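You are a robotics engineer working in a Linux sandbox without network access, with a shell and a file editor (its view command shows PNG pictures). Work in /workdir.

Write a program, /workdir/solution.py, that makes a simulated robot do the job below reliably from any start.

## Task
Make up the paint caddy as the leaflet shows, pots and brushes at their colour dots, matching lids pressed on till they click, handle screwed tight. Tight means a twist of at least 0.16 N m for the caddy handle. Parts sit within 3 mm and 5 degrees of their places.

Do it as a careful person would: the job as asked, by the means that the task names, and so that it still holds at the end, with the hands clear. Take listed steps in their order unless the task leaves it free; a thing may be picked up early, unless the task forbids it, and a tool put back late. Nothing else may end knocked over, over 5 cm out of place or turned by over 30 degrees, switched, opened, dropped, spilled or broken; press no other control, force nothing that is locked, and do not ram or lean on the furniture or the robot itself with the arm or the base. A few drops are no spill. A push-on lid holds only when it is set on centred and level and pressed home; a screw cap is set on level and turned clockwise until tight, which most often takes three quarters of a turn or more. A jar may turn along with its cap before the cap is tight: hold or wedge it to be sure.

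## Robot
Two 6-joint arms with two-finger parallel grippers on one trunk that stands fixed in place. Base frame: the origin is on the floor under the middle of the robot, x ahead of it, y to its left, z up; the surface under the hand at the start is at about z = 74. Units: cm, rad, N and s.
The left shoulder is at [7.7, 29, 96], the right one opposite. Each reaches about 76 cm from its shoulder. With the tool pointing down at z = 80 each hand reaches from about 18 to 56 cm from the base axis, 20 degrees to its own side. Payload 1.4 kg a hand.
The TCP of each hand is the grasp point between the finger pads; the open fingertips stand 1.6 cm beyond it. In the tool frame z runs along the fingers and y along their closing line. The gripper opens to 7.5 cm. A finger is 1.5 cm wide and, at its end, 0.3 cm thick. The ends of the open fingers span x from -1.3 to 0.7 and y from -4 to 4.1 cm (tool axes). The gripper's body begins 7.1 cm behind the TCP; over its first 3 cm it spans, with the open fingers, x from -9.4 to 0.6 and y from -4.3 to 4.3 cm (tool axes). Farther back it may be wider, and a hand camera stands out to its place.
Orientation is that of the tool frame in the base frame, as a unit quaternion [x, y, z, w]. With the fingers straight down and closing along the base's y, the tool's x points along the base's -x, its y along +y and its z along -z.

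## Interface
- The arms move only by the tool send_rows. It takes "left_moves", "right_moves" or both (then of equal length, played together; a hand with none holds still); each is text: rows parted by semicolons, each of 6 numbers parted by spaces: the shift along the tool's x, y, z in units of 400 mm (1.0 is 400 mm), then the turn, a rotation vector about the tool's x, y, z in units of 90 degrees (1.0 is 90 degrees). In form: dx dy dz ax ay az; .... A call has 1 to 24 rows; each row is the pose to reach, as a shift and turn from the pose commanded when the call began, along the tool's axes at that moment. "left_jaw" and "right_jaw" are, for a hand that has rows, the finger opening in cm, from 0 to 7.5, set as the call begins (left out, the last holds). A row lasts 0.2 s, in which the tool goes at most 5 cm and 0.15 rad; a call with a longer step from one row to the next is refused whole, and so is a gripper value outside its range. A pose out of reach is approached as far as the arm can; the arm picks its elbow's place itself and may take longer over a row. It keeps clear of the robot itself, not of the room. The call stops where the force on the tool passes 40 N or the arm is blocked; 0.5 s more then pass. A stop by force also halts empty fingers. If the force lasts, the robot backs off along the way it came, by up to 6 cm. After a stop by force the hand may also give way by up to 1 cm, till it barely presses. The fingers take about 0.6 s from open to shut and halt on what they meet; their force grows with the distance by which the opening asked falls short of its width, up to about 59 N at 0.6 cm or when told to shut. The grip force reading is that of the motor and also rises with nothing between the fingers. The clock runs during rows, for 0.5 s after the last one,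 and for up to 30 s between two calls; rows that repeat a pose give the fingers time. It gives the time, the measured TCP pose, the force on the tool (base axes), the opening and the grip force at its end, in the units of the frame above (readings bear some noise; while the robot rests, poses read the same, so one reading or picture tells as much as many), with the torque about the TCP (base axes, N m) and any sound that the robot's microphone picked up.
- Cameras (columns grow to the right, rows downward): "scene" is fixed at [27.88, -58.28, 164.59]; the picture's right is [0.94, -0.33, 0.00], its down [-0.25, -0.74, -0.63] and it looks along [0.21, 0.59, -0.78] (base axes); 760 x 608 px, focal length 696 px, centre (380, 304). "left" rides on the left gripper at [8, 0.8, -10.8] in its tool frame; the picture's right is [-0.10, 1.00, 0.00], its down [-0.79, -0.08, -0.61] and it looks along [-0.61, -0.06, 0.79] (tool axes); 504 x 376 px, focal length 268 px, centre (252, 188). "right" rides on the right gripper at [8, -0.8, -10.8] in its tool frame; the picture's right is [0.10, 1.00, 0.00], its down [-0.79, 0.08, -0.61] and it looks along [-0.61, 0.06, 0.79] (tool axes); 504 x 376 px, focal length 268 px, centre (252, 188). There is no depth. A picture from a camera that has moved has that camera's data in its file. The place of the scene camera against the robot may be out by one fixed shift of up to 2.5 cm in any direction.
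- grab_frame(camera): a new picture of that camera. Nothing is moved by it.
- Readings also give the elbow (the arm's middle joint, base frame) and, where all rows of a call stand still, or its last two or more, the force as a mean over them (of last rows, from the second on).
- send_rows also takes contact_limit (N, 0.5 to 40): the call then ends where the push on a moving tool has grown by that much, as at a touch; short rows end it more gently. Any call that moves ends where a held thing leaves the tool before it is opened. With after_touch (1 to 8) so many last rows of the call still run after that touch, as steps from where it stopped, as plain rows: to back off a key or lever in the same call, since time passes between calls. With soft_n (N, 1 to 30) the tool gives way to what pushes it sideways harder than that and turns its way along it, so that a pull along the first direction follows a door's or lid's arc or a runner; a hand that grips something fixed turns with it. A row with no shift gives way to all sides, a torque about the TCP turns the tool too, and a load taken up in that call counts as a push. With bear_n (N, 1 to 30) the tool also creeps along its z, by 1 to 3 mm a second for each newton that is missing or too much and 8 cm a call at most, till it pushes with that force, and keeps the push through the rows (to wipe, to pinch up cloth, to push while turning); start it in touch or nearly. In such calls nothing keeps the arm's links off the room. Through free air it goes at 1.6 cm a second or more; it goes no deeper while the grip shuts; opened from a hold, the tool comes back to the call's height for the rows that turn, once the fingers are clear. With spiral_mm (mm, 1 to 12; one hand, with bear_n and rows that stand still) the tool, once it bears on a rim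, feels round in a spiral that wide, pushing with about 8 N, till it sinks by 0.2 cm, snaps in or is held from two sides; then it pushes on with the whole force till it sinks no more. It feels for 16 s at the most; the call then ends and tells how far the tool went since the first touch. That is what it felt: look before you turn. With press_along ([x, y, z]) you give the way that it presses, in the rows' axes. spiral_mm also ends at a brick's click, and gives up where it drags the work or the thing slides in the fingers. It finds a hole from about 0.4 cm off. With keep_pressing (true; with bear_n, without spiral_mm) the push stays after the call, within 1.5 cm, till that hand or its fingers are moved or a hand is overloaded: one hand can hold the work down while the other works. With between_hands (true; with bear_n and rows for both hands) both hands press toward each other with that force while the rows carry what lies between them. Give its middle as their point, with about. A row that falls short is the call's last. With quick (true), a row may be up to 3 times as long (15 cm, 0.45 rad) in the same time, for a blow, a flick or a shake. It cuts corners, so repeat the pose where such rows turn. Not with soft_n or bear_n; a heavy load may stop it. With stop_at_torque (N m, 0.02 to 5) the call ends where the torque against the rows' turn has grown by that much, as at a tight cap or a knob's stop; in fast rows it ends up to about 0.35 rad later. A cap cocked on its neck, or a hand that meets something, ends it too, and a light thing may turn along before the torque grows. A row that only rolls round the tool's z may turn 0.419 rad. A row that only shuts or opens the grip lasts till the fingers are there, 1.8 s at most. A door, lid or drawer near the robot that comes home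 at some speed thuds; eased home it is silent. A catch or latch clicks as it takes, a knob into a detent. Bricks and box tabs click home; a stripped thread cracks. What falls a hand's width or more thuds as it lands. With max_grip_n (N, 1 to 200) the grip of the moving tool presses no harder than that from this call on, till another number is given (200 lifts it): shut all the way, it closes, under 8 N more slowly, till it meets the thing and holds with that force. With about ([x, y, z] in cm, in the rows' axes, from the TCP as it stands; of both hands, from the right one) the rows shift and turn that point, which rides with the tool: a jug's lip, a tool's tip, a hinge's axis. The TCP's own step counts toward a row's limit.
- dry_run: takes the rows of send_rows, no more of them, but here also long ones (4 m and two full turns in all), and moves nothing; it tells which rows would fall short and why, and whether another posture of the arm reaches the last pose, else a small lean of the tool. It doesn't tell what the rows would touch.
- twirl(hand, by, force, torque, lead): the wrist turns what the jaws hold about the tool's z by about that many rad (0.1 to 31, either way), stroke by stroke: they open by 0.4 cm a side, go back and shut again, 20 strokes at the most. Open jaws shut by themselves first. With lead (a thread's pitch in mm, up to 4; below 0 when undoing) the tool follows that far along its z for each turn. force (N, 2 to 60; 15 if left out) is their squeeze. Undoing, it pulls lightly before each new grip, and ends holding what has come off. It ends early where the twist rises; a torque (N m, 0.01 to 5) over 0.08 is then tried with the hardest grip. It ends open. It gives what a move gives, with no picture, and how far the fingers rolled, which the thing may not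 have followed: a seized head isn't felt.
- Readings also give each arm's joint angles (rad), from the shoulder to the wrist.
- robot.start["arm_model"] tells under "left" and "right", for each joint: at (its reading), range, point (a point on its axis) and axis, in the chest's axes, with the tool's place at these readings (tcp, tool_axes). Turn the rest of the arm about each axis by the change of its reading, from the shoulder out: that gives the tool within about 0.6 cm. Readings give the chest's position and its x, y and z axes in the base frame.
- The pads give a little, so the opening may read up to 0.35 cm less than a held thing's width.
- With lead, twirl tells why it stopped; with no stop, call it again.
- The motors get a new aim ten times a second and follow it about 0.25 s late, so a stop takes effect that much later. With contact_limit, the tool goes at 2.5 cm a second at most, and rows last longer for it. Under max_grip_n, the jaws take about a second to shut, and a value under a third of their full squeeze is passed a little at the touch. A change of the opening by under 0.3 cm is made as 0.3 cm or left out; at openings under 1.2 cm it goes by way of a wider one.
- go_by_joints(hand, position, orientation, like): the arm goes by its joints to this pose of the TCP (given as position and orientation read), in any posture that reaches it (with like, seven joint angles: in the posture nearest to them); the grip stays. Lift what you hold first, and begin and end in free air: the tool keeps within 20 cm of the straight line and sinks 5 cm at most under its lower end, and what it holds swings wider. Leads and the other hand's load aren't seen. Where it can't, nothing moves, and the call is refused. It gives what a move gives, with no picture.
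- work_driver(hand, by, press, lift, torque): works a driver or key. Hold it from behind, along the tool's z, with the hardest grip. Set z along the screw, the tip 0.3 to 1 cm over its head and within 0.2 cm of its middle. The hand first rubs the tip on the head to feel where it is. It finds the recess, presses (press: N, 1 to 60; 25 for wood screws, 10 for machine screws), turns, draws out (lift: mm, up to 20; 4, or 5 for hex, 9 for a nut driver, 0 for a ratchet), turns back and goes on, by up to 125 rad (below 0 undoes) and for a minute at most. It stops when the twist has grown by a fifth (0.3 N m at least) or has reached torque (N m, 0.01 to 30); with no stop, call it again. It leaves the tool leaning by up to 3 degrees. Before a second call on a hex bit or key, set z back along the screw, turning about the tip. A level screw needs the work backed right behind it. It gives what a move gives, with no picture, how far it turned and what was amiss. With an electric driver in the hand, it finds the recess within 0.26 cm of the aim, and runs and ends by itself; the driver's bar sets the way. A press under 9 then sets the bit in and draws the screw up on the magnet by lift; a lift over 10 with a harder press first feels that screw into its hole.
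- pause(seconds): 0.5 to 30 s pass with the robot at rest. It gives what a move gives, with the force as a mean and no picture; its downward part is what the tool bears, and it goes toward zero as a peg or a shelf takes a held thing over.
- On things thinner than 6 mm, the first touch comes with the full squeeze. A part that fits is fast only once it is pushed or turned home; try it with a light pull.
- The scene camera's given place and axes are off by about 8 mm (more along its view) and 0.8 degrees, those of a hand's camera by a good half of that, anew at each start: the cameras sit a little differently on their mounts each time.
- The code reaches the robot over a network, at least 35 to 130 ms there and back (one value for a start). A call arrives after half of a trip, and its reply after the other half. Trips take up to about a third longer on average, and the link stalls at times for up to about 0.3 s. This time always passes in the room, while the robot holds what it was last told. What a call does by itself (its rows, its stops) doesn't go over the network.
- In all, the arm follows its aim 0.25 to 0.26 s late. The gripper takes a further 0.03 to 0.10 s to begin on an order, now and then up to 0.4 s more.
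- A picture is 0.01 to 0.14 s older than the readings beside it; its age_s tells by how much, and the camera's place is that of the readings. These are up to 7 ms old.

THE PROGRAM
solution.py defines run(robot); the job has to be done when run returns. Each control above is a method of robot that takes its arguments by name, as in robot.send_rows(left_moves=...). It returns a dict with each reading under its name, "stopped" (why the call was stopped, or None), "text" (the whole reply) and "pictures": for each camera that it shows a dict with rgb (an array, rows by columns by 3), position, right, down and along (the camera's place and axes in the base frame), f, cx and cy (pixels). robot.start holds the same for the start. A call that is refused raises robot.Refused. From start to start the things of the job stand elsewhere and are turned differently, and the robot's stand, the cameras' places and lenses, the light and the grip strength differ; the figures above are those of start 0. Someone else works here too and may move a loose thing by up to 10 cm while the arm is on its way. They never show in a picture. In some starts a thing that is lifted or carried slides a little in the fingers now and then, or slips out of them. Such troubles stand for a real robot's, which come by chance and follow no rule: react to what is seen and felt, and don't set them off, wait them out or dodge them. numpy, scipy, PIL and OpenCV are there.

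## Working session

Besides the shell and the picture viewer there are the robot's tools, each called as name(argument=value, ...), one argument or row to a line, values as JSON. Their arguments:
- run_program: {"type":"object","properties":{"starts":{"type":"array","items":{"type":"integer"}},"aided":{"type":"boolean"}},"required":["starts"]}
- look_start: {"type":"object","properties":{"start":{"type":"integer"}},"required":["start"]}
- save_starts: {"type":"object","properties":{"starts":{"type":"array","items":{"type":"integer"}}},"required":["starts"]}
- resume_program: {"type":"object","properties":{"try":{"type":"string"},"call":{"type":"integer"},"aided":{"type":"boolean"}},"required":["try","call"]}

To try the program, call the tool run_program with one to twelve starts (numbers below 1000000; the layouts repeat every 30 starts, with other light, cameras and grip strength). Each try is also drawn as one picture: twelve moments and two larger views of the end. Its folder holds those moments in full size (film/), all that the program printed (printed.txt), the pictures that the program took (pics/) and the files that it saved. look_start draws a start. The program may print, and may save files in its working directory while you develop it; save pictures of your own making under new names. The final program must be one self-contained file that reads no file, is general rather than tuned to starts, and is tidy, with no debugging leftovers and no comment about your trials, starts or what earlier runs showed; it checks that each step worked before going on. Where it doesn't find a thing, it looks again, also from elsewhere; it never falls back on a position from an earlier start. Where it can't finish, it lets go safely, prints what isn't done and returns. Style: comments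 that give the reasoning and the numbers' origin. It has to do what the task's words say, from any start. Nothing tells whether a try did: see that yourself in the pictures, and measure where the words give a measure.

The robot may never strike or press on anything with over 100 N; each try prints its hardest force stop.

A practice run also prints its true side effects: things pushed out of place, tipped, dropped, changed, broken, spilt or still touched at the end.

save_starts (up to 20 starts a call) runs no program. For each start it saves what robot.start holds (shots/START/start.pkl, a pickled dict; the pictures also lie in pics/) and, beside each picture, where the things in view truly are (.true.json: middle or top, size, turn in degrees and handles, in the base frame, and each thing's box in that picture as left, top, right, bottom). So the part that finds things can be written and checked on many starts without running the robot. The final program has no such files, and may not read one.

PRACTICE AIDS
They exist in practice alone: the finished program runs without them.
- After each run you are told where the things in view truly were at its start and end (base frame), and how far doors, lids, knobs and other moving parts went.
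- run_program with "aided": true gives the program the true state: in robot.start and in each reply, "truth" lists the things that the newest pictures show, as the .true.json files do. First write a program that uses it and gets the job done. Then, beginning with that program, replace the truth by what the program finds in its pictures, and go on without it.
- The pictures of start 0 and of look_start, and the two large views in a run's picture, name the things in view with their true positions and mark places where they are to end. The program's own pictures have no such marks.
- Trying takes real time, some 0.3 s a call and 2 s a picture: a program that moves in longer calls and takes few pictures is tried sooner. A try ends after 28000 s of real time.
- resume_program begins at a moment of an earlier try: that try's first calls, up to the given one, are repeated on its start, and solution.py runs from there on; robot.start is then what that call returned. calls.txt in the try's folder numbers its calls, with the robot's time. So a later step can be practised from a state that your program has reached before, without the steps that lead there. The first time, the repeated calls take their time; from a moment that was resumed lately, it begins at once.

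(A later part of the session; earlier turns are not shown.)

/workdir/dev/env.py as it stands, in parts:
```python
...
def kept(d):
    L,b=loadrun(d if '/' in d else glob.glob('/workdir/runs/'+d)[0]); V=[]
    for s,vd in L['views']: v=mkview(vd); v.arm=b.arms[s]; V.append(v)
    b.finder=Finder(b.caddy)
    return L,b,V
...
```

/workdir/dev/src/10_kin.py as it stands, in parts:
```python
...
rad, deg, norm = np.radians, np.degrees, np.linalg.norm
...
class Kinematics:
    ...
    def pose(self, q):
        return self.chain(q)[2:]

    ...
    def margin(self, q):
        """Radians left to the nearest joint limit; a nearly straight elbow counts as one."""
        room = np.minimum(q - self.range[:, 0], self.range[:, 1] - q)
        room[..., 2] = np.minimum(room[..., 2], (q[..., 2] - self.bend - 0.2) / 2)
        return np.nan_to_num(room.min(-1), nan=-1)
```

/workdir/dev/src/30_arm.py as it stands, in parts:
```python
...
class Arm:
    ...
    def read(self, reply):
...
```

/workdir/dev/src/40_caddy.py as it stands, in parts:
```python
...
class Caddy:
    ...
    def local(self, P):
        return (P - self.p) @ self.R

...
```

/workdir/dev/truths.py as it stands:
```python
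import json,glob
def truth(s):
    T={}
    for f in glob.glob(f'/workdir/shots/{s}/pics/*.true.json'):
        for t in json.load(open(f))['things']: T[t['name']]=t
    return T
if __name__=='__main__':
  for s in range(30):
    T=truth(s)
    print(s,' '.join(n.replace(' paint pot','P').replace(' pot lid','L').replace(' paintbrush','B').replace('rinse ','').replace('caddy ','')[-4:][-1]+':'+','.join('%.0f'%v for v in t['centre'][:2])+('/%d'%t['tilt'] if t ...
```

run_program(
  starts=[120,121,122,123,124,125,126,127,128,129],
  aided=true,
)

```text
start 120: the program ran to its end; ended at 1178 s after 715 calls; force stops 0; side effects: none; picture: runs/019_start120/film.png
truly, at the start (base frame, cm): white paint pot middle [50.2, 37.4, 77.0], turned -49.0 degrees; yellow paint pot middle [33.0, 27.7, 76.1], turned -119.0 degrees; red paint pot middle [46.6, 51.7, 77.0], turned 37.0 degrees; blue paint pot middle [55.9, 28.6, 77.0], turned -81.0 degrees; green paint pot middle [27.5, 39.2, 76.1], turned -1.0 degrees; black paint pot middle [53.5, 48.0, 77.0], turned 158.0 degrees; orange paintbrush middle [61.2, -16.0, 83.3], turned -90.0 degrees; purple paintbrush middle [61.2, -12.0, 83.3], turned -90.0 degrees; teal paintbrush middle [61.2, -20.0, 83.3], turned -90.0 degrees; rinse beaker middle [68.0, -13.8, 78.2], turned 75.0 degrees; white pot lid middle [42.9, -23.3, 75.2], turned -19.0 degrees; yellow pot lid middle [54.2, -12.0, 75.4], turned -90.0 degrees; red pot lid middle [49.8, -34.0, 75.4], turned -170.0 degrees; blue pot lid middle [54.2, -28.0, 75.4], turned -90.0 degrees; green pot lid middle [33.1, -15.9, 74.5], turned -22.0 degrees; black pot lid middle [54.2, -20.0, 75.4], turned -90.0 degrees
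truly, at the end (base frame, cm): white paint pot middle [58.8, 19.9, 78.4], turned -76.0 degrees; yellow paint pot middle [58.8, 13.5, 78.4], turned -126.0 degrees; red paint pot middle [58.9, 7.0, 78.4], turned -16.0 degrees; blue paint pot middle [50.4, 19.7, 78.4], turned -85.0 degrees; green paint pot middle [50.4, 13.4, 78.4], turned -67.0 degrees; black paint pot middle [50.5, 7.0, 78.4], turned 104.0 degrees; orange paintbrush middle [60.0, 2.4, 84.0], turned -60.0 degrees; purple paintbrush middle [60.0, -0.4, 84.0], turned -65.0 degrees; teal paintbrush middle [60.0, -3.2, 84.0], turned -23.0 degrees; rinse beaker middle [51.1, -0.7, 79.6], turned 130.0 degrees; white pot lid middle [58.8, 19.9, 80.5], turned 11.0 degrees; yellow pot lid middle [58.8, 13.5, 80.5], turned -67.0 degrees; red pot lid middle [58.9, 7.0, 80.5], turned -124.0 degrees; blue pot lid middle [50.4, 19.7, 80.5], turned -41.0 degrees; green pot lid middle [50.4, 13.4, 80.5], turned 16.0 degrees; black pot lid middle [50.5, 7.0, 80.5], turned -57.0 degrees

start 121: the program ran to its end; ended at 1296 s after 771 calls; force stops 0; side effects: none; picture: runs/019_start121/film.png
truly, at the start (base frame, cm): white paint pot middle [53.1, 41.7, 77.0], turned 168.0 degrees; yellow paint pot middle [46.3, 28.1, 77.0], turned 164.0 degrees; red paint pot middle [45.6, 47.7, 77.0], turned -40.0 degrees; blue paint pot middle [55.1, 31.6, 77.0], turned 44.0 degrees; green paint pot middle [31.3, 25.7, 76.1], turned 99.0 degrees; black paint pot middle [53.0, 52.0, 77.0], turned 146.0 degrees; orange paintbrush middle [61.2, -16.0, 83.3], turned -90.0 degrees; purple paintbrush middle [61.2, -12.0, 83.3], turned -90.0 degrees; teal paintbrush middle [61.2, -20.0, 83.3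], turned -90.0 degrees; rinse beaker middle [71.2, -28.3, 78.2], turned 152.0 degrees; white pot lid middle [31.9, -11.4, 74.5], turned -32.0 degrees; yellow pot lid middle [54.2, -12.0, 75.4], turned -90.0 degrees; red pot lid middle [44.4, -34.5, 75.2], turned 100.0 degrees; blue pot lid middle [48.3, -26.9, 75.4], turned 100.0 degrees; green pot lid middle [37.7, 1.4, 74.5], turned -97.0 degrees; black pot lid middle [55.3, -21.4, 75.4], turned 164.0 degrees
truly, at the end (base frame, cm): white paint pot middle [58.8, 19.9, 78.4], turned 139.0 degrees; red paint pot middle [58.9, 7.1, 78.4], turned -79.0 degrees; orange paintbrush middle [60.0, 2.4, 84.0], turned -50.0 degrees; purple paintbrush middle [60.0, -0.4, 84.0], turned -42.0 degrees; teal paintbrush middle [59.9, -3.2, 84.0], turned -25.0 degrees; rinse beaker middle [51.2, -0.7, 79.6], turned 180.0 degrees; white pot lid middle [58.8, 19.9, 80.5], turned 11.0 degrees; yellow pot lid middle [58.8, 13.4, 80.5], turned -62.0 degrees; red pot lid middle [58.9, 7.1, 80.5], turned -133.0 degrees; blue pot lid middle [50.4, 19.7, 80.5], turned 157.0 degrees; green pot lid middle [50.5, 13.5, 80.5], turned -77.0 degrees; black pot lid middle [50.4, 7.0, 80.5], turned -168.0 degrees; caddy handle middle [54.7, 10.2, 83.7], turned 160.0 degrees

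start 122: the program ran to its end; ended at 1681 s after 957 calls; force stops 1, the hardest at 40 N; side effects: none; picture: runs/019_start122/film.png
truly, at the start (base frame, cm): white paint pot middle [52.6, 32.8, 77.0], turned -62.0 degrees; yellow paint pot middle [39.7, 26.3, 75.8], turned 86.0 degrees; red paint pot middle [37.3, 43.0, 76.1], turned -47.0 degrees; blue paint pot middle [52.8, 22.4, 77.0], turned 42.0 degrees; green paint pot middle [31.0, 30.5, 76.1], turned 64.0 degrees; black paint pot middle [54.5, 44.1, 77.0], turned 163.0 degrees; orange paintbrush middle [61.2, -21.0, 83.3], turned -90.0 degrees; purple paintbrush middle [61.2, -17.0, 83.3], turned -90.0 degrees; teal paintbrush middle [61.2, -25.0, 83.3], turned -90.0 degrees; rinse beaker middle [68.7, -35.7, 78.2], turned 119.0 degrees; white pot lid middle [28.6, -16.1, 74.5], turned 142.0 degrees; yellow pot lid middle [53.7, -19.2, 75.4], turned 153.0 degrees; red pot lid middle [40.8, -31.0, 74.5], turned 74.0 degrees; blue pot lid middle [54.3, -35.9, 75.4], turned 93.0 degrees; green pot lid middle [39.4, -18.4, 74.5], turned 41.0 degrees; black pot lid middle [48.3, -26.9, 75.4], turned -144.0 degrees
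truly, at the end (base frame, cm): white paint pot middle [58.8, 14.8, 78.4], turned -132.0 degrees; yellow paint pot middle [58.9, 8.4, 78.4], turned 179.0 degrees; red paint pot middle [58.8, 1.9, 78.4], turned -103.0 degrees; blue paint pot middle [50.5, 14.7, 78.4], turned 33.0 degrees; green paint pot middle [50.5, 8.4, 78.4], turned 57.0 degrees; black paint pot middle [50.5, 2.0, 78.4], turned 116.0 degrees; orange paintbrush middle [60.0, -2.6, 84.0], turned -53.0 degrees; purple paintbrush middle [59.9, -5.3, 84.0], turned -24.0 degrees; teal paintbrush middle [60.0, -8.1, 84.0], turned -24.0 degrees; rinse beaker middle [51.2, -5.5, 79.6], turned 158.0 degrees; white pot lid middle [58.8, 14.8, 80.5], turned -175.0 degrees; yellow pot lid middle [58.9, 8.4, 80.5], turned 177.0 degrees; red pot lid middle [58.8, 1.9, 80.5], turned 107.0 degrees; blue pot lid middle [50.5, 14.7, 80.5], turned 148.0 degrees; green pot lid middle [50.5, 8.4, 80.5], turned 72.0 degrees; black pot lid middle [50.5, 2.0, 80.5], turned -175.0 degrees

start 123: the program ran to its end; ended at 3250 s after 1804 calls; force stops 3, the hardest at 40 N; side effects: none; picture: runs/019_start123/film.png
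truly, at the start (base frame, cm): white paint pot middle [50.7, 36.5, 77.0], turned -5.0 degrees; yellow paint pot middle [39.5, 26.5, 75.8], turned -86.0 degrees; red paint pot middle [36.0, 46.9, 76.1], turned 99.0 degrees; blue paint pot middle [51.2, 30.6, 77.0], turned 21.0 degrees; green paint pot middle [42.0, 36.9, 76.5], turned -125.0 degrees; black paint pot middle [54.0, 44.7, 77.0], turned 111.0 degrees; orange paintbrush middle [61.2, -16.0, 83.3], turned -90.0 degrees; purple paintbrush middle [61.2, -12.0, 83.3], turned -90.0 degrees; teal paintbrush middle [61.2, -20.0, 83.3], turned -90.0 degrees; rinse beaker middle [66.9, -13.8, 78.2], turned -12.0 degrees; white pot lid middle [35.7, -8.0, 74.5], turned 128.0 degrees; yellow pot lid middle [54.2, -12.0, 75.4], turned -90.0 degrees; red pot lid middle [27.9, -24.9, 74.5], turned -93.0 degrees; blue pot lid middle [53.4, -32.7, 75.4], turned -49.0 degrees; green pot lid middle [43.0, -14.1, 75.2], turned 33.0 degrees; black pot lid middle [50.7, -19.1, 75.4], turned 119.0 degrees
truly, at the end (base frame, cm): white paint pot middle [65.6, 20.8, 78.4], turned -13.0 degrees; yellow paint pot middle [66.1, 14.5, 78.4], turned 38.0 degrees; red paint pot middle [66.7, 8.1, 78.4], turned 49.0 degrees; blue paint pot middle [57.3, 20.1, 78.4], turned 19.0 degrees; green paint pot middle [57.9, 13.7, 78.4], turned -153.0 degrees; black paint pot middle [58.5, 7.4, 78.4], turned 66.0 degrees; orange paintbrush middle [68.3, 3.6, 84.0], turned -124.0 degrees; purple paintbrush middle [70.5, -11.3, 83.3], turned -113.0 degrees; teal paintbrush middle [68.8, -2.0, 84.0], turned -51.0 degrees; rinse beaker middle [77.9, -10.6, 78.2], turned -9.0 degrees; white pot lid middle [65.6, 20.8, 80.5], turned -139.0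 degrees; yellow pot lid middle [66.1, 14.5, 80.5], turned -66.0 degrees; red pot lid middle [66.7, 8.1, 80.5], turned -44.0 degrees; blue pot lid middle [57.3, 20.1, 80.5], turned 11.0 degrees; green pot lid middle [57.9, 13.7, 80.5], turned -68.0 degrees; black pot lid middle [58.5, 7.4, 80.5], turned 153.0 degrees

start 124: the program ran to its end; ended at 1759 s after 985 calls; force stops 0; side effects: none; picture: runs/019_start124/film.png
truly, at the start (base frame, cm): white paint pot middle [53.4, 26.1, 77.0], turned 105.0 degrees; yellow paint pot middle [44.7, 21.9, 77.0], turned -151.0 degrees; red paint pot middle [48.3, 40.4, 77.0], turned 38.0 degrees; blue paint pot middle [54.7, 20.0, 77.0], turned -90.0 degrees; green paint pot middle [35.4, 25.0, 76.1], turned -23.0 degrees; black paint pot middle [54.9, 47.7, 75.8], turned 176.0 degrees; orange paintbrush middle [61.2, -26.0, 83.3], turned -90.0 degrees; purple paintbrush middle [61.2, -22.0, 83.3], turned -90.0 degrees; teal paintbrush middle [61.2, -30.0, 83.3], turned -90.0 degrees; rinse beaker middle [66.3, -36.4, 78.2], turned -135.0 degrees; white pot lid middle [46.3, -26.8, 75.4], turned -164.0 degrees; yellow pot lid middle [53.9, -23.7, 75.4], turned -82.0 degrees; red pot lid middle [34.6, -41.7, 74.5], turned 72.0 degrees; blue pot lid middle [54.2, -38.0, 75.4], turned -90.0 degrees; green pot lid middle [35.0, -4.4, 74.5], turned -74.0 degrees; black pot lid middle [52.9, -30.7, 75.4], turned 8.0 degrees
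truly, at the end (base frame, cm): yellow paint pot middle [58.8, 3.3, 78.4], turned -168.0 degrees; orange paintbrush middle [60.0, -7.7, 84.0], turned -52.0 degrees; purple paintbrush middle [60.0, -10.5, 84.0], turned -19.0 degrees; teal paintbrush middle [60.0, -13.3, 84.0], turned -13.0 degrees; rinse beaker middle [51.1, -10.7, 79.6], turned -135.0 degrees; white pot lid middle [58.8, 9.7, 80.5], turned -135.0 degrees; yellow pot lid middle [58.8, 3.3, 80.5], turned -59.0 degrees; red pot lid middle [58.8, -3.0, 80.5], turned 163.0 degrees; caddy handle middle [54.7, 0.2, 83.7], turned 121.0 degrees

start 125: the program ran to its end; ended at 1748 s after 859 calls; force stops 0; side effects: none; picture: runs/019_start125/film.png
truly, at the start (base frame, cm): white paint pot middle [54.5, 30.5, 77.0], turned -17.0 degrees; yellow paint pot middle [46.7, 25.0, 77.0], turned -90.0 degrees; red paint pot middle [46.0, 52.3, 75.8], turned -2.0 degrees; blue paint pot middle [52.5, 23.5, 77.0], turned 139.0 degrees; green paint pot middle [45.5, 38.4, 77.0], turned -134.0 degrees; black paint pot middle [55.0, 43.7, 77.0], turned 92.0 degrees; orange paintbrush middle [61.2, -21.0, 83.3], turned -90.0 degrees; purple paintbrush middle [61.2, -17.0, 83.3], turned -90.0 degrees; teal paintbrush middle [61.2, -25.0, 83.3], turned -90.0 degrees; rinse beaker middle [66.3, -26.9, 78.2], turned -10.0 degrees; white pot lid middle [46.6, -21.5, 75.4], turned -75.0 degrees; yellow pot lid middle [48.9, -15.1, 75.4], turned 154.0 degrees; red pot lid middle [35.0, -24.5, 74.5], turned -87.0 degrees; blue pot lid middle [50.6, -33.2, 75.4], turned -17.0 degrees; green pot lid middle [37.0, -5.5, 74.5], turned -105.0 degrees; black pot lid middle [54.2, -25.0,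 75.4], turned -90.0 degrees
truly, at the end (base frame, cm): white paint pot middle [58.9, 14.8, 78.4], turned -32.0 degrees; yellow paint pot middle [58.9, 8.5, 78.4], turned -103.0 degrees; red paint pot middle [58.9, 2.0, 78.4], turned -54.0 degrees; blue paint pot middle [50.4, 14.7, 78.4], turned 124.0 degrees; green paint pot middle [50.4, 8.5, 78.4], turned -175.0 degrees; black paint pot middle [50.4, 1.9, 78.4], turned 43.0 degrees; orange paintbrush middle [60.0, -2.6, 84.0], turned -53.0 degrees; purple paintbrush middle [60.0, -5.4, 84.0], turned -24.0 degrees; teal paintbrush middle [60.0, -8.2, 84.0], turned -13.0 degrees; rinse beaker middle [51.1, -5.6, 79.6], turned -166.0 degrees; white pot lid middle [58.9, 14.8, 80.5], turned -34.0 degrees; yellow pot lid middle [58.9, 8.5, 80.5], turned 180.0 degrees; red pot lid middle [58.9, 2.0, 80.5], turned -58.0 degrees; blue pot lid middle [50.4, 14.7, 80.5], turned 32.0 degrees; green pot lid middle [50.4, 8.5, 80.5], turned -86.0 degrees; black pot lid middle [50.4, 1.9, 80.5], turned -60.0 degrees

start 126: the program ran to its end; ended at 1641 s after 923 calls; force stops 0; side effects: none; picture: runs/019_start126/film.png
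truly, at the start (base frame, cm): white paint pot middle [54.7, 38.0, 77.0], turned -90.0 degrees; yellow paint pot middle [45.4, 30.9, 77.0], turned 8.0 degrees; red paint pot middle [36.2, 43.1, 76.1], turned 65.0 degrees; blue paint pot middle [55.2, 27.8, 77.0], turned -63.0 degrees; green paint pot middle [49.0, 38.3, 77.0], turned -178.0 degrees; black paint pot middle [52.0, 51.6, 77.0], turned 138.0 degrees; orange paintbrush middle [61.2, -16.0, 83.3], turned -90.0 degrees; purple paintbrush middle [61.2, -12.0, 83.3], turned -90.0 degrees; teal paintbrush middle [61.2, -20.0, 83.3], turned -90.0 degrees; rinse beaker middle [68.3, -28.6, 78.2], turned 147.0 degrees; white pot lid middle [32.3, -10.2, 74.5], turned 121.0 degrees; yellow pot lid middle [55.2, -9.1, 75.4], turned 21.0 degrees; red pot lid middle [43.3, -28.9, 75.3], turned 84.0 degrees; blue pot lid middle [53.4, -26.2, 75.4], turned -137.0 degrees; green pot lid middle [46.7, -12.0, 75.4], turned -90.0 degrees; black pot lid middle [55.5, -18.8, 75.4], turned 19.0 degrees
truly, at the end (base frame, cm): white paint pot middle [58.8, 19.9, 78.4], turned -107.0 degrees; yellow paint pot middle [58.8, 13.5, 78.4], turned -11.0 degrees; blue paint pot middle [50.4, 19.8, 78.4], turned -65.0 degrees; green paint pot middle [50.4, 13.5, 78.4], turned 157.0 degrees; black paint pot middle [50.5, 7.0, 78.4], turned 82.0 degrees; orange paintbrush middle [60.0, 2.4, 84.0], turned -48.0 degrees; purple paintbrush middle [60.0, -0.4, 84.0], turned -35.0 degrees; teal paintbrush middle [60.0, -3.1, 84.0], turned -15.0 degrees; rinse beaker middle [51.1, -0.6, 79.6], turned -179.0 degrees; white pot lid middle [58.8, 19.9, 80.5], turned 175.0 degrees; yellow pot lid middle [58.8, 13.5, 80.5], turned 80.0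 degrees; red pot lid middle [58.9, 7.0, 80.5], turned 118.0 degrees; blue pot lid middle [50.4, 19.8, 80.5], turned -86.0 degrees; green pot lid middle [50.4, 13.5, 80.5], turned -62.0 degrees; black pot lid middle [50.5, 7.0, 80.5], turned 53.0 degrees; caddy handle middle [54.7, 10.3, 83.7], turned -170.0 degrees

start 127: the program ran to its end; ended at 1064 s after 632 calls; force stops 0; side effects: none; picture: runs/019_start127/film.png
truly, at the start (base frame, cm): white paint pot middle [52.9, 45.3, 77.0], turned -124.0 degrees; yellow paint pot middle [41.9, 31.8, 76.5], turned -73.0 degrees; red paint pot middle [32.6, 46.1, 76.1], turned -52.0 degrees; blue paint pot middle [54.7, 35.0, 77.0], turned -90.0 degrees; green paint pot middle [32.8, 38.8, 76.1], turned -95.0 degrees; black paint pot middle [52.4, 56.8, 77.0], turned 86.0 degrees; orange paintbrush middle [61.2, -11.0, 83.3], turned -90.0 degrees; purple paintbrush middle [61.2, -7.0, 83.3], turned -90.0 degrees; teal paintbrush middle [61.2, -15.0, 83.3], turned -90.0 degrees; rinse beaker middle [68.7, -21.0, 78.2], turned -30.0 degrees; white pot lid middle [33.7, -14.8, 74.5], turned -113.0 degrees; yellow pot lid middle [54.8, -5.6, 75.4], turned -125.0 degrees; red pot lid middle [45.2, -26.9, 75.4], turned 110.0 degrees; blue pot lid middle [53.3, -25.3, 75.4], turned -93.0 degrees; green pot lid middle [39.2, 8.5, 74.5], turned 99.0 degrees; black pot lid middle [52.8, -18.4, 75.4], turned 65.0 degrees
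truly, at the end (base frame, cm): white paint pot middle [58.8, 24.8, 78.4], turned -147.0 degrees; yellow paint pot middle [58.8, 18.4, 78.4], turned -88.0 degrees; red paint pot middle [58.8, 12.0, 78.4], turned -105.0 degrees; blue paint pot middle [50.4, 24.8, 78.4], turned -101.0 degrees; green paint pot middle [50.4, 18.4, 78.4], turned -131.0 degrees; black paint pot middle [50.4, 12.0, 78.4], turned 34.0 degrees; orange paintbrush middle [60.0, 7.4, 84.0], turned -50.0 degrees; purple paintbrush middle [60.0, 4.6, 84.0], turned -45.0 degrees; teal paintbrush middle [60.0, 1.8, 84.0], turned -25.0 degrees; rinse beaker middle [51.1, 4.4, 79.6], turned -11.0 degrees; white pot lid middle [58.8, 24.8, 80.5], turned -52.0 degrees; yellow pot lid middle [58.8, 18.4, 80.5], turned -121.0 degrees; red pot lid middle [58.8, 12.0, 80.5], turned 148.0 degrees; blue pot lid middle [50.4, 24.8, 80.5], turned -44.0 degrees; green pot lid middle [50.4, 18.4, 80.5], turned 122.0 degrees; black pot lid middle [50.4, 12.0, 80.5], turned 96.0 degrees

start 128: the program ran to its end; ended at 1792 s after 1064 calls; force stops 0; side effects: none; picture: runs/019_start128/film.png
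truly, at the start (base frame, cm): white paint pot middle [52.2, 38.7, 77.0], turned 24.0 degrees; yellow paint pot middle [38.3, 28.6, 76.1], turned 147.0 degrees; red paint pot middle [33.6, 49.2, 76.1], turned 145.0 degrees; blue paint pot middle [51.7, 30.3, 77.0], turned -122.0 degrees; green paint pot middle [39.1, 41.4, 75.8], turned 84.0 degrees; black paint pot middle [48.7, 48.7, 77.0], turned 79.0 degrees; orange paintbrush middle [61.2, -16.0, 83.3], turned -90.0 degrees; purple paintbrush middle [61.2, -12.0, 83.3], turned -90.0 degrees; teal paintbrush middle [61.2, -20.0, 83.3], turned -90.0 degrees; rinse beaker middle [69.3, -26.3, 78.2], turned -84.0 degrees; white pot lid middle [32.0, -9.4, 74.5], turned -41.0 degrees; yellow pot lid middle [54.2, -12.0, 75.4], turned -90.0 degrees; red pot lid middle [35.6, -25.2, 74.5], turned 98.0 degrees; blue pot lid middle [54.2, -28.0, 75.4], turned -90.0 degrees; green pot lid middle [46.7, -12.0, 75.4], turned -90.0 degrees; black pot lid middle [54.2, -20.0, 75.4], turned -90.0 degrees
truly, at the end (base frame, cm): red paint pot middle [58.9, 7.0, 78.4], turned 85.0 degrees; orange paintbrush middle [60.0, 2.4, 84.0], turned -53.0 degrees; purple paintbrush middle [60.0, -0.4, 84.0], turned -26.0 degrees; teal paintbrush middle [60.0, -3.2, 84.0], turned -22.0 degrees; rinse beaker middle [51.2, -0.7, 79.6], turned -72.0 degrees; yellow pot lid middle [58.8, 13.5, 80.5], turned -78.0 degrees; red pot lid middle [58.9, 7.0, 80.5], turned 153.0 degrees; black pot lid middle [50.5, 7.0, 80.5], turned -50.0 degrees; caddy handle middle [54.7, 10.2, 83.7], turned 145.0 degrees

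start 129: the program ran to its end; ended at 1475 s after 841 calls; force stops 0; side effects: none; picture: runs/019_start129/film.png
truly, at the start (base frame, cm): white paint pot middle [54.7, 38.0, 77.0], turned -90.0 degrees; yellow paint pot middle [46.6, 27.5, 77.0], turned 159.0 degrees; red paint pot middle [49.2, 51.6, 77.0], turned -21.0 degrees; blue paint pot middle [54.7, 30.0, 77.0], turned -90.0 degrees; green paint pot middle [31.0, 41.2, 76.1], turned 83.0 degrees; black paint pot middle [54.7, 46.0, 77.0], turned -90.0 degrees; orange paintbrush middle [61.2, -16.0, 83.3], turned -90.0 degrees; purple paintbrush middle [61.2, -12.0, 83.3], turned -90.0 degrees; teal paintbrush middle [61.2, -20.0, 83.3], turned -90.0 degrees; rinse beaker middle [69.9, -19.2, 78.2], turned -52.0 degrees; white pot lid middle [43.1, -22.9, 75.3], turned -61.0 degrees; yellow pot lid middle [51.9, -10.9, 75.4], turned 163.0 degrees; red pot lid middle [28.7, -27.8, 74.5], turned 30.0 degrees; blue pot lid middle [54.2, -28.0, 75.4], turned -90.0 degrees; green pot lid middle [27.7, 4.2, 74.5], turned -48.0 degrees; black pot lid middle [49.7, -17.8, 75.4], turned 15.0 degrees
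truly, at the end (base frame, cm): yellow paint pot middle [58.6, 13.6, 78.4], turned 145.0 degrees; red paint pot middle [58.7, 7.2, 78.4], turned -69.0 degrees; blue paint pot middle [50.3, 19.8, 78.4], turned -104.0 degrees; green paint pot middle [50.4, 13.5, 78.4], turned 44.0 degrees; black paint pot middle [50.3, 7.1, 78.4], turned -141.0 degrees; orange paintbrush middle [59.9, 2.5, 84.0], turned -70.0 degrees; purple paintbrush middle [59.9, -0.3, 84.0], turned -35.0 degrees; teal paintbrush middle [59.9, -3.0, 84.0], turned -72.0 degrees; rinse beaker middle [51.2, -0.4, 79.6], turned -64.0 degrees; white pot lid middle [58.7, 19.9, 80.5], turned -37.0 degrees; yellow pot lid middle [58.6, 13.6, 80.5], turned -160.0 degrees; red pot lid middle [58.7, 7.2, 80.5], turned 92.0 degrees; blue pot lid middle [50.3, 19.8, 80.5], turned -45.0 degrees; green pot lid middle [50.4, 13.5, 80.5], turned -17.0 degrees; black pot lid middle [50.3, 7.1, 80.5], turned 35.0 degrees; caddy handle middle [54.5, 10.3, 83.7], turned -165.0 degrees
```

```bash
cd /workdir/dev; cat > sumy.py <<'EOF'
import sys,glob,re
for d in sorted(glob.glob('/workdir/runs/'+sys.argv[1])):
    print('#',d.split('/')[-1]); mark=''; prev=None; n=0; out=[]
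    for l in open(d+'/out.txt'):
        m=re.findall(r'\[v\d+ c\d+\]',l)
        if m: mark=m[-1]
        s=re.sub(r'\s*\[v\d+ c\d+\]','',l).rstrip()
        if s.startswith('==') and 'True' in s: out.append('.'); continue
        if not s or s.startswith('dots') or ' plan ' in s: continue
        if s[0]!=' ' or 'caddy shift' in s and float(s.split()[2])>.8 or 'rival' in s or ('review' in s and float(s.split()[-1])<.25) or 'tight' in s or s.startswith('  File'):
            if s==prev: out.append('"'); continue
            prev=s; out.append('\n '+mark+' '+re.sub(r'\s+',' ',s)[:130]+' ')
    print(''.join(out)[:int(sys.argv[2]) if len(sys.argv)>2 else 2500])
EOF
python sumy.py '019*'
```

```text
# 019_start120
.........
 [v61 c331]  review black lid 0.23 
 [v61 c331] search black lid .......
 [v106 c657] the right arm was stopped: out of reach """""""""
 [v106 c657] == brown handle False clock 1177 
 [v106 c657] Traceback (most recent call last): 
 [v106 c657]  File "solution.py", line 2010, in run 
 [v106 c657]  File "solution.py", line 2015, in main 
 [v106 c657]  File "solution.py", line 1973, in work 
 [v106 c657]  File "solution.py", line 1297, in park 
 [v106 c657]  File "solution.py", line 1290, in travel 
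 [v106 c657]  File "solution.py", line 483, in move 
 [v106 c657]  File "solution.py", line 452, in send 
 [v106 c657] <run_path>.Trouble: the right arm was stopped: out of reach 
# 019_start121
................
 [v101 c588]  tight 1465.0 [0.01 0.1 0.08 0.07 0.05 0.22 0.32 0.23 0.14 0.29 0.34 0.46] 0.065 .
# 019_start122
.
 [v31 c123]  rival 0.94 0.85 [0.01 0. 0. ] [-1. 0. -0.03] ..........
 [v78 c453] the black lid did not click 
 [v79 c466] the way is out of reach 
 [v83 c495] the black lid did not click 
 [v84 c511] the left arm was stopped: stopped in row 6 (left hand): the force on the tool passed its limit at 40 N (the readings are from afte .....
 [v122 c766]  tight 1500.0 [-0.02 0.04 0.05 0.01 0.04 0.08 0.48 0.29 0.09 0.38 0.23 0.39] 0.1 .
# 019_start123

 [v24 c78]  review green pot 0.24 
 [v24 c78] search green pot .
 [v38 c136]  rival 0.85 0.81 [-0.07 -0.01 0.09] [-1. -0.06 -0.04] 
 [v39 c139]  review white pot 0.23 
 [v39 c139] search white pot 
 [v42 c148]  review white pot 0.07 
 [v42 c148]  rival 0.61 0.59 [-0.18 0.18 0.39] [-1. -0.06 -0.02] 
 [v42 c148] search white pot 
 [v45 c157]  review white pot 0.06 
 [v45 c157] search white pot 
 [v47 c163]  caddy shift 1.17 [ 0.62 -0.53 -0.1 ] 121 122 168 
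 [v47 c163] the caddy has been shifted by 1 cm 
 [v48 c171]  review white pot 0.20 
 [v48 c171] search white pot 
 [v48 c171]  caddy shift 1.22 [-0.67 0.54 -0.01] 315 315 317 
 [v48 c171] the caddy has been shifted by 1 cm .
 [v59 c250] search white pot ....
 [v88 c400] the white lid did not click 
 [v89 c415] the way is out of reach 
 [v90 c420] the white lid did not click 
 [v94 c457] the white lid does not go over the neck of its pot "
 [v96 c525] the white lid did not click .
 [v102 c595] the left arm was stopped: stopped in row 8 (left hand): the arm was blocked; the commanded pose is now the measured one ."..
 [v115 c704] the green lid did not click "
 [v117 c734] the way is out of reach 
 [v121 c762] the green lid did not click 
 [v122 c795] the green lid does not go over the neck of its pot ..
 [v129 c874] search purple brush 
 [v147 c931] the purple brush is not to be seen 
 [v148 c937] the left arm was stopped: stopped in row 9 (left hand): the arm was blocked; the commanded pose is now the measured one 
 [v150 c961] the fingers shut to 4.2 cm, not on the grey beaker 
 [v150 c961] search grey beaker 
 [v150 c961]  caddy shift 3.31 [ 2.39 -0.35 -0.04] 141 140 178 
 [v150 c961] the caddy has been shifted by 3 cm 
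 [v150 c961] search grey beaker 
 [v160 c1014] the fingers shut to 0.5 cm, not on the grey beaker 
 [v160 c1014] search grey beaker 
 [v169 c1055] there is no way to take the grey beaker """
 [v169 c1055] == grey beaker False clock 2024 
 [v173 c1085]  caddy shift 3.46 [ 2.6 -0.24 -0.06] 138 135 178 
 [v173 c1085] the caddy has been shifted by 3 cm .
 [v177 c1117] search purple brush 
 [v195 c1174] the purple brush is not to be seen 
 [v195 c1174] search purple brush 
 [v198 c1186] the left arm was stopped: stopped in row 4 (left hand): the force on the tool passed its limit at 40 N (the readings are from afte 
 [v198 c1186] search purple brush 
 [v216 c1245] the purple brush is not to be seen 
 [v216 c1245] search purple brush 
 [v234 c1303] the purple brush is not to be seen 
 [v234 c13
# 019_start124
......
 [v51 c259]  review blue lid 0.19 
 [v51 c259] search blue lid 
 [v54 c268]  review blue lid 0.17 
 [v54 c268] search blue lid 
 [v57 c277]  review blue lid 0.17 
 [v57 c277] search blue lid 
 [v60 c286]  review black lid 0.18 
 [v60 c286]  review blue lid 0.21 
 [v60 c286] search black lid 
 [v62 c292] search blue lid 
 [v65 c301]  review black lid 0.16 
 [v65 c301]  review blue lid 0.21 
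 [v65 c301] search black lid 
 [v67 c307] search blue lid 
 [v70 c316]  review blue lid 0.19 
 [v70 c316] search blue lid ....
 [v91 c458] the green lid does not go over the neck of its pot ".
 [v97 c553] the black lid did not click .....
 [v133 c796]  tight 1445.0 [ 0.04 0. -0.02 0.01 0.02 0.05 0.03 0.12 0.15 0.24 0.3 0.3 ] 0.09 .
# 019_start125
.......
 [v55 c282] search black lid .....
 [v79 c455] no clear way for the right arm ....
 [v105 c624] search brown handle """""""""""""""""""
 [v183 c858] == brown handle False clock 1744 
# 019_start126
.......
 [v52 c264]  review teal brush 0.10 
 [v52 c264] search teal brush 
 [v62 c294]  review teal brush 0.11 
 [v62 c294] search teal brush 
 [v74 c336] the yellow lid did not click 
 [v75 c349] the way is out of reach .........
 [v133 c743]  tight 1470.0 [0.04 0.01 0.03 0.05 0.03 0.06 0.03 0.04 0.12 0.34 0.45 0.5 ] 0.09 .
# 019_start127
........
 [v58 c298]  review black lid 0.17 
 [v58 c298] search black lid .
 [v70 c368] the blue lid does not go over the neck of its pot .......
 [v102 c603] there is no way to take the brown handle """""""""
 [v102 c603] == brown handle False clock 1054 
# 019_start128

 [v24 c78]  review green pot 0.24 
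 [v24 c78] search green pot .........
 [v63 c337]  review black lid 0.13 
 [v63 c337] search black lid .
 [v72 c389] the green lid does not go over the neck of its pot """""""
 [v85 c628] == green lid False clock 1041 .....
 [v124 c895]  tight 1490.0 [ 0.01 0.02 0. 0.02 0.03 -0.01 0.15 0.17 0.16 0.27 0.31 0.36] 0.09 .
# 019_start129
................
 [v104 c602]  tight 1825.0 [0.08 0.14 0.07 0.34 0.11 0.13 0.1 0.17 0.14 0.37 0.39 0.38] 0.1 .
```

View /workdir/runs/019_start123/film.png

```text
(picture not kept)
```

```bash
cd /workdir/dev; cat > seg.sh <<'EOF'
#!/bin/sh
# seg.sh run from-view lines
grep -A${3:-20} -m1 "\[v$2 " /workdir/runs/$1/out.txt | cut -c1-${4:-170}
EOF
chmod +x seg.sh; ./seg.sh 019_start122 77 32; echo; ./seg.sh 019_start128 70 30; cat > calls.py <<'EOF'
from env import *
L,b,V=kept(sys.argv[1]); side=sys.argv[2]; a=b.arms[side]
for i in range(int(sys.argv[3]),int(sys.argv[4])):
    l=L['log'][i]; r=l['r']
    if 'left_position' in r:
        a.read(r); p,R=a.pose(a.q); kw=l['kw']; mv=[k for k in kw if 'moves' in k]
        last=np.array([float(x) for x in kw[mv[0]].split(';')[-1].split()])*[40,40,40,90,90,90] if mv else ''
        print(i,l['call'][:4],mv and mv[0][0],mv and kw[mv[0]].count(';')+1,last,b.caddy.local(p),deg(a.q).round(0),'m%.2f'%a.kin.margin(a.q),np.round(r[side+'_force']),r[side+'_finger_gap'],(r['stopped'] or '')[:60],'REACH' if 'out of reach' in r['text'] else '')
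EOF
python calls.py 019_start122 left 500 514
```

```text
  [v77 c450]  held 71 78 [ 0.02  0.02 -0.19] [ 0.3  1.2 -0.1]
  [v78 c453]  held 67 77 [-0.1  -0.    0.19] [ 0.2 -2.  -0.1]
  over [ 0.02 -0.02  1.46] [ 0.4 -0.2  0.1] [-5. -3. -0.]
  on [-0.03  0.01  0.42] [ 0.5 -0.1  0.2] [1. 2. 6.]
  pressed 13 [-0.13 -0.01 -0.02] [0.5 0.  0.2] [-4. -3.  4.] False
  pressed 19 [-0.09  0.04 -0.03] [0.4 0.1 0.3] [-4. -3.  6.] False
the black lid did not click
  [v79 c466]  held 71 82 [ 0.07 -0.   -0.14] [  0.2 -15.5  -0.1]
the way is out of reach
  [v80 c471]  held 76 82 [-0.01  0.01  0.01] [ 0.2 -0.2  0.1]
  down [ 0.08 -0.15 -0.1 ]
black lid plan 3.7 left 25 310 True
  [v81 c482]  confirm 0.80 [ 0.22 -0.54 -0.14] [ 0.25  0.02 -2.92]
  at [-0.09 -0.13  0.06] gap 3.86 28.4
  [v82 c492]  held 66 79 [-0.1  -0.02 -0.02] [-0.4 -1.1  0.4]
  [v83 c495]  held 58 78 [ 0.04  0.   -0.03] [ 0.2 -0.  -0. ]
  over [ 0.04 -0.01  1.08] [ 0.2  0.  -0.1] [1. 1. 1.]
  on [-0.04  0.03  0.41] [ 0.1 -0.1 -0. ] [ 3. -2.  4.]
  pressed 13 [-0.2   0.12 -0.03] [0.3 0.2 0.1] [-1. -0.  6.] False
  pressed 19 [-0.19  0.14 -0.05] [0.3 0.2 0.1] [-2.  1.  5.] False
the black lid did not click
  [v84 c511]  held 75 81 [ 0.12  0.01 -0.27] [  0.5 -14.8  -0.4]
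the left arm was stopped: stopped in row 6 (left hand): the force on the tool passed its limit at 40 N (the readings are from after the stop); the commanded pose is now t
  [v85 c522]  held 72 82 [ 0.08  0.04 -0.12] [ 1.9 -3.6 -0.3]
  over [-0.01 -0.01  0.75] [-0.  -0.3  0.1] [ 8. -5.  1.]
  on [-0.1  -0.08  0.25] [-0.  -0.2  0.1] [ 5. -4.  8.]
  pressed 13 [-0.07 -0.21  0.03] [-0.2 -0.1  0.1] [-6.  4.  6.] True
  [v86 c534]  in place? black lid 74 91 0.52 [-0.06 -0.04 -0.06] [-0.01 -0.01  1.  ]
    TRUE [-0.   0.   2.1] tilt 0 yaw -175.0 [79.9, 81.0]
== black lid True clock 938
grey beaker plan 3.8 right 45 0 True
  [v87 c539]  confirm 0.84 [-0.14  0.27 -0.04] [0.12 0.6  4.78]
  at [0.01 0.2  0.12] gap 4.87 23.6

  [v70 c378]  confirm 0.89 [ 0.12 -0.16 -0.17] [ 0.14 -0.08  3.07]
  at [ 0.13 -0.33  0.07] gap 3.74 28.0
  [v71 c386]  held 70 81 [-0.02 -0.02 -0.16] [ 0.1  0.6 -0.1]
  [v72 c389]  held 74 80 [ 0.06  0.03 -0.07] [-0.7  1.2  0.5]
  over [-0.03 -0.02  1.19] [0.1 0.2 0.2] [ 5. -4. -3.]
  on [-0.18 -0.07  0.49] [0.1 0.2 0.1] [1. 0. 8.]
  over [ 0.11 -0.02  1.27] [ 0.  -0.2 -0. ] [ 0.  0. -2.]
  on [-0.1  -0.07  0.49] [-0.   0.2  0. ] [-3.  1.  6.]
  over [-0.08  0.1   0.76] [0.7 0.4 0.4] [-5.  2.  1.]
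  on [-0.04 -0.01  0.49] [ 0.3 -0.2  0.2] [0. 0. 8.]
  over [-0.01 -0.09  1.11] [-0.   0.3  0. ] [-5.  1.  0.]
  on [-0.19 -0.07  0.49] [0.1 0.1 0. ] [-3.  0.  7.]
the green lid does not go over the neck of its pot
  [v73 c417]  held 74 81 [ 0.02  0.   -0.04] [-0.1  0.1  0.1]
  over [0.02 0.03 1.14] [0.2 0.2 0. ] [0. 0. 3.]
  on [ 0.   -0.05  0.49] [ 0.1 -0.1 -0. ] [0. 1. 6.]
  over [0.12 0.   1.03] [ 0.2 -0.  -0.1] [-6.  3.  1.]
  on [0.02 0.11 0.47] [0.1 0.1 0. ] [-1.  0.  7.]
  over [-0.03  0.11  0.75] [0.9 0.5 0.2] [-5.  2.  1.]
  on [ 0.04 -0.03  0.49] [ 0.1 -0.2  0. ] [-0. -0.  6.]
  over [-0.03 -0.04  0.69] [-0.1  0.4 -0.2] [-5.  2.  1.]
  on [ 0.05 -0.02  0.5 ] [-0.1 -0.3 -0. ] [ 1. -0.  7.]
the green lid does not go over the neck of its pot
  [v74 c448]  held 73 79 [-0.01  0.01 -0.  ] [-0.1  0.2  0.3]
  over [ 0.01 -0.03  1.29] [ 0.3 -0.  -0.1] [ 1. -0.  4.]
  on [ 0.03 -0.02  0.53] [ 0.1 -0.3 -0.1] [0. 1. 6.]
  over [0.18 0.04 1.57] [ 0.2 -0.3  0. ] [-5.  2. -0.]
  on [ 0.02 -0.05  0.46] [ 0.3  0.1 -0.1] [-2.  1.  7.]
  over [0.03 0.13 1.27] [ 0.8 -0.   0.2] [-4.  1.  0.]
  on [-0.09  0.1   0.57] [0.5 0.  0.2] [ 0. -0.  7.]
  over [-0.05 -0.05  0.75] [ 0.4  0.2 -0. ] [-6.  2.  1.]
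500 send l 4 [-0.45  0.14  0.32  0.72 -1.71  0.1 ] [-4.55 -6.15  3.95] [-34.  46.  75.  30.  -1.  -3.] m0.44 [-2.  1.  2.] 3.86  
501 send l 3 [ 1.78  0.05  1.   -0.13  2.88  0.07] [-4.53 -6.18  3.84] [-34.  46.  75.  29.  -1.  -3.] m0.44 [ 3. -2.  4.] 3.86  
502 send l 11 [ 0.09 -0.    0.18  0.   -0.   -0.  ] [-4.64 -6.05  3.39] [-34.  47.  76.  29.  -1.  -3.] m0.44 [-1. -0.  6.] 3.85  
503 send l 11 [0. 0. 0. 0. 0. 0.] [-4.62 -6.05  3.37] [-34.  47.  76.  29.  -1.  -3.] m0.44 [-2.  1.  5.] 3.85  
504 paus [] []  [-4.61 -6.06  3.41] [-34.  47.  76.  29.  -1.  -3.] m0.44 [-3.  2.  6.] 3.85  
505 send l 1 [-2.25  0.   -1.5  -0.02 -3.91 -0.05] [-4.56 -6.08  3.6 ] [-34.  47.  76.  29.  -1.  -3.] m0.44 [-1.  0.  2.] 3.85  
506 send l 7 [-2.86 -0.05 -4.43  0.09 -1.84 -0.04] [-4.61 -5.95  6.38] [-33.  45.  72.  35.  -1.  -3.] m0.41 [-1.  1. -4.] 3.85  
507 paus [] []  [-4.59 -5.96  6.42] [-33.  45.  72.  35.  -1.  -3.] m0.41 [-1.  1. -4.] 3.85  
508 send l 6 [ 0.93 -0.38  2.82  1.22  0.79  0.01] [-4.18 -6.39  6.49] [-34.  45.  72.  34.  -1.  -3.] m0.41 [-6.  3.  0.] 3.85  
509 paus [] []  [-4.16 -6.41  6.5 ] [-34.  45.  72.  34.  -1.  -3.] m0.41 [-6.  4.  1.] 3.85  
511 send l 11 [ 1.93  0.09  2.   -0.33 17.25  1.08] [-1.6  -8.27  7.01] [-34.  68.  26.  64.  -1.  -2.] m0.01 [-6.  4.  3.] 3.85  
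512 send l 7 [-0.29  0.61 -2.44 -2.21 -0.83 -0.2 ] [-4.77 -6.01  4.55] [-34.  71.  25.  72.  -1.  -2.] m0.00 [ 8. -6. -1.] 3.85  
513 send l 6 [-1.54 -0.12  0.55  0.29 -3.64 -0.11] [-4.87 -5.87  3.75] [-33.  70.  29.  70.  -1.  -2.] m0.03 [ 9. -6.  0.] 3.84 stopped in row 6 (left hand): the force on the tool passed i 
```

```bash
cd /workdir/dev; grep "found.*brush\|found.*beaker" /workdir/runs/019_start123/out.txt | cut -c1-150| head; ./seg.sh 019_start123 126 30 400 | sed 's/\[v1[34][0-9] c9[0-2][0-9]\]//g' | cut -c1-200; python calls.py 019_start123 left 930 945;  ./seg.sh 019_start123 100 22; python calls.py 019_start123 left 592 602
```

```text
  found orange brush 0.87 [  6.56 -29.44   4.89] [-0. -0.  1.]
  found purple brush 0.87 [  6.47 -25.49   4.91] [-0.  0.  1.]
  found teal brush 0.97 [  6.43 -33.45   5.05] [-0.  0.  1.]
  found grey beaker 0.58 [ 12.29 -27.3   -0.27] [ 0.03 -0.    1.  ]
  [v153 c991]  [v154 c994]  [v155 c997]  [v156 c1000]  [v157 c1003]  [v158 c1006]  [v159 c1009]  found grey beaker 0.57 [ 12.03 -27.14  -0.39] [0.   0
  [v169 c1055]  found grey beaker 0.55 [ 16.15 -26.72  -0.3 ] [ 0.01 -0.    1.  ]
  [v240 c1328]  [v241 c1331]  [v242 c1334]  [v243 c1337]  [v244 c1340]  [v245 c1343]  [v246 c1346]  found purple brush 0.62 [  6.25 -25.45   4.88] [-0
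  [v278 c1472]  [v279 c1475]  [v280 c1478]  [v281 c1481]  [v282 c1484]  [v283 c1487]  [v284 c1490]  found purple brush 0.50 [  6.55 -25.12   4.57] [0.
  [v289 c1525]  [v290 c1528]  [v291 c1531]  [v292 c1534]  [v293 c1537]  [v294 c1540]  [v295 c1543]  [v296 c1546]  [v297 c1549]  found teal brush 0.92 
  [v126 c855]  held 67 73 [-0.03  0.01 -0.17] [-0.1  0.9 -0. ]
  [v127 c858]  held 63 73 [-0.    0.    0.01] [-0.1  0.1  0. ]
  over [ 0.02 -0.01  1.25] [ 0.1 -0.4 -0.1] [-3. -3. -0.]
  on [-0.04 -0.01  0.43] [ 0.1 -0.1  0. ] [1. 0. 4.]
  pressed 13 [ 0.   -0.25 -0.02] [-0.   0.1 -0.2] [-6. -4.  4.] True
  [v128 c871]  in place? black lid 62 90 0.58 [ 0.11  0.11 -0.06] [0. 0. 1.]
    TRUE [0.1 0.1 2.1] tilt 0 yaw 148.0 [79.9, 81.0]
== black lid True clock 1683
grey beaker plan 4.6 right 55 350 True
purple brush plan 10.2 right 75 10 (array([ 33., -12.,  74.]), array([0.87, 0.5 , 0.  ]))
  [v129 c874]  confirm 0.04 [ 0.19  0.11 -0.01] [ 0.26  0.03 -0.25]
search purple brush
  [v130 c878]  [v131 c881]  [v132 c884]  [v133 c887]  [v134 c890]  [v135 c893]  [v136 c896]  [v137 c899]                    [v147 c931]the purple brush is not to be seen
grey beaker plan 4.9 right 55 350 True
orange brush plan 10.6 left 70 320 (array([30.,  9., 74.]), array([ 0.5 , -0.87,  0.  ]))
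  [v148 c937]  confirm 0.96 [-0.59  0.27 -0.01] [-0.09  0.09 -0.38]
  at [ 0.01 -0.08  0.47] gap 0.81 46.2
the left arm was stopped: stopped in row 9 (left hand): the arm was blocked; the commanded pose is now the measured one
  [v149 c950]  held 57 57 [-0.02 -0.01  0.05] [-0.1  0.   0.3]
  down [-0.02  0.26  0.29]
grey beaker plan 4.9 right 50 350 True
  [v150 c961]  confirm 0.59 [ 0.33 -0.35 -0.09] [ 0.14 -0.67 -4.4 ]
  at [ 0.79 -0.44  3.98] gap 4.21 22.5
the fingers shut to 4.2 cm, not on the grey beaker
search grey beaker
  caddy shift 3.31 [ 2.39 -0.35 -0.04] 141 140 178
the caddy has been shifted by 3 cm
search grey beaker
  [v151 c985]  [v152 c988]  caddy shift 0.70 [-0.6   0.24 -0.06] 199 200 200
  [v153 c991]  [v154 c994]  [v155 c997]  [v156 c1000]  [v157 c1003]  [v158 c1006]  [v159 c1009]  found grey beaker 0.57 [ 12.03 -27.14  -0.39] [0.   0.01 1.  ]
grey beaker plan 4.6 right 55 340 True
931 paus [] []  [-12.09  15.57  16.21] [  1.  24.  82.  67.  -0. -25.] m0.36 [7. 0. 1.] 0.0  
932 paus [] []  [-12.09  15.56  16.22] [  1.  24.  82.  67.  -0. -25.] m0.36 [7. 2. 1.] 0.0  
933 send l 24 [  8.15 -46.61   4.27  42.19 -65.06  46.22] [  3.53 -27.55   9.42] [-46.  52.  78. -29. -13.  -4.] m0.46 [-7.  6.  2.] 3.51  
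934 send l 1 [ 0. -0.  0.  0. -0. -0.] [  3.56 -27.57   9.42] [-46.  52.  78. -29. -13.  -4.] m0.46 [-6.  6.  1.] 3.51  
935 paus [] []  [  3.57 -27.57   9.43] [-46.  52.  78. -29. -13.  -4.] m0.46 [-7.  6.  2.] 3.51  
937 send l 7 [ 2.61  0.08  1.8  -1.74 -0.22 -1.93] [  4.56 -28.36   6.68] [-46.  58.  73. -30. -14.  -4.] m0.42 [-8.  7.  3.] 2.5  
938 send l 6 [ 1.94  0.51  0.97 -0.19  1.99  2.33] [  5.58 -28.82   5.58] [-45.  62.  69. -30. -14.  -4.] m0.38 [-8.  8.  2.] 2.5  
939 send l 6 [-0.33  0.2  -0.15 -0.71  0.07 -0.31] [  5.59 -28.72   5.54] [-45.  62.  69. -30. -14.  -4.] m0.38 [-5.  3.  2.] 2.5  
940 send l 1 [0. 0. 0. 0. 0. 0.] [  5.63 -28.65   5.54] [-45.  62.  69. -30. -14.  -4.] m0.38 [-7.  5.  1.] 0.81  
941 send l 3 [0. 0. 0. 0. 0. 0.] [  5.62 -28.66   5.55] [-45.  62.  69. -30. -14.  -4.] m0.38 [-6.  4.  2.] 0.81  
942 send l 9 [-9.94 -1.69 -2.17  3.13 -3.4  -0.75] [  5.27 -28.97  10.41] [-46.  56.  67. -21. -14.  -4.] m0.36 [ 1. -0. -1.] 0.81 stopped in row 9 (left hand): the arm was blocked; the comma 
943 go_b [] []  [  5.28 -28.93  10.4 ] [-45.  56.  67. -21. -14.  -4.] m0.36 [-0.  1. -0.] 0.81  
944 paus [] []  [  5.27 -28.93  10.41] [-45.  56.  67. -21. -14.  -4.] m0.36 [ 0.  0. -2.] 0.81  
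  [v100 c577]  held 59 63 [-0.07 -0.01  0.09] [ 0.6 -0.7 -0.3]
  over [-0.31 -0.01  0.59] [-0.8  0.4 -0. ] [-2.  1.  3.]
  on [-0.15  0.02  0.28] [-0.7 -0.5 -0.1] [ 6. -2.  9.]
  pressed 13 [-0.2   0.1   0.03] [-0.7 -0.6  0. ] [-0.  0.  6.] False
  pressed 19 [-0.16 -0.05 -0.16] [-0.6 -0.8  0. ] [ 2. -0.  8.] True
  [v101 c592]  in place? white lid 68 80 0.68 [-0.07  0.02  0.04] [-0. -0.  1.]
    TRUE [-0.1  0.   2.1] tilt 0 yaw -145.0 [79.9, 81.0]
== white lid True clock 1223
yellow lid plan 4.4 left 40 330 True
  [v102 c595]  confirm 0.94 [-0.26 -0.24  0.03] [0.06 0.01 2.1 ]
  at [-0.81 -0.19 -0.  ] gap 3.85 28.1
the left arm was stopped: stopped in row 8 (left hand): the arm was blocked; the commanded pose is now the measured one
  [v103 c609]  held 58 63 [-0.12  0.01 -0.  ] [-0.3  0.4  0.3]
  over [0.04 0.03 1.07] [ 0.4 -0.2  0.3] [-2.  1.  2.]
  on [0.09 0.14 0.07] [0.2 0.  0.4] [-2.  2.  5.]
  pressed 13 [ 0.02 -0.29 -0.03] [ 0.2 -0.2 -0.1] [-3.  1.  5.] True
  [v104 c622]  in place? yellow lid 73 85 0.61 [ 0.09  0.08 -0.03] [-0.01 -0.01  1.  ]
    TRUE [-0.   0.1  2.1] tilt 0 yaw -71.0 [79.9, 81.0]
== yellow lid True clock 1271
red lid plan 4.4 left 30 290 True
  [v105 c625]  confirm 0.94 [ 0.09 -0.06  0.04] [-0.06  0.11  1.55]
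  at [-0.08 -0.05  0.24] gap 3.82 27.4
the left arm was stopped: stopped in row 8 (left hand): the arm was blocked; the commanded pose is now the measured one
592 send l 17 [  2.23 -33.83   4.83  13.85 -18.29  13.27] [ -3.92 -24.09   2.05] [-47.  54.  69.  11. -10. -13.] m0.38 [-7.  8.  2.] 6.55  
593 paus [] []  [ -3.91 -24.1    2.  ] [-47.  55.  68.  11. -10. -13.] m0.38 [-7.  7.  1.] 6.55  
595 send l 7 [ 1.79  0.65  2.99 -0.67  0.02  1.39] [ -3.01 -24.59  -1.16] [-47.  60.  65.   8. -10. -13.] m0.35 [-7.  7.  2.] 5.59  
596 send l 6 [ 1.15  0.11  1.25 -0.23  0.68  0.3 ] [ -2.57 -24.91  -1.76] [-47.  62.  64.   7. -10. -13.] m0.34 [-8.  9.  5.] 5.59  
597 send l 6 [-0.95  0.13 -0.78 -1.88 -3.07 -2.3 ] [ -2.04 -25.1   -1.6 ] [-47.  61.  65.   4. -13. -13.] m0.35 [ 3. -3.  2.] 5.59  
598 send l 6 [ 0.05  0.   -0.   -1.22 -1.19 -0.56] [ -1.84 -25.22  -1.68] [-47.  61.  66.   2. -14. -14.] m0.36 [ 2. -2.  6.] 5.59  
599 send l 4 [ 2.23 -0.53  0.04  4.19  6.89  2.74] [ -1.99 -25.36  -1.78] [-47.  62.  64.   5. -12. -13.] m0.33 [-2.  3.  2.] 5.59  
600 send l 1 [0. 0. 0. 0. 0. 0.] [ -2.   -25.3   -1.78] [-47.  62.  63.   6. -12. -12.] m0.33 [-2.  3.  2.] 3.85  
601 send l 3 [0. 0. 0. 0. 0. 0.] [ -2.   -25.29  -1.78] [-47.  62.  63.   6. -12. -12.] m0.33 [-3.  3.  3.] 3.85  
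```

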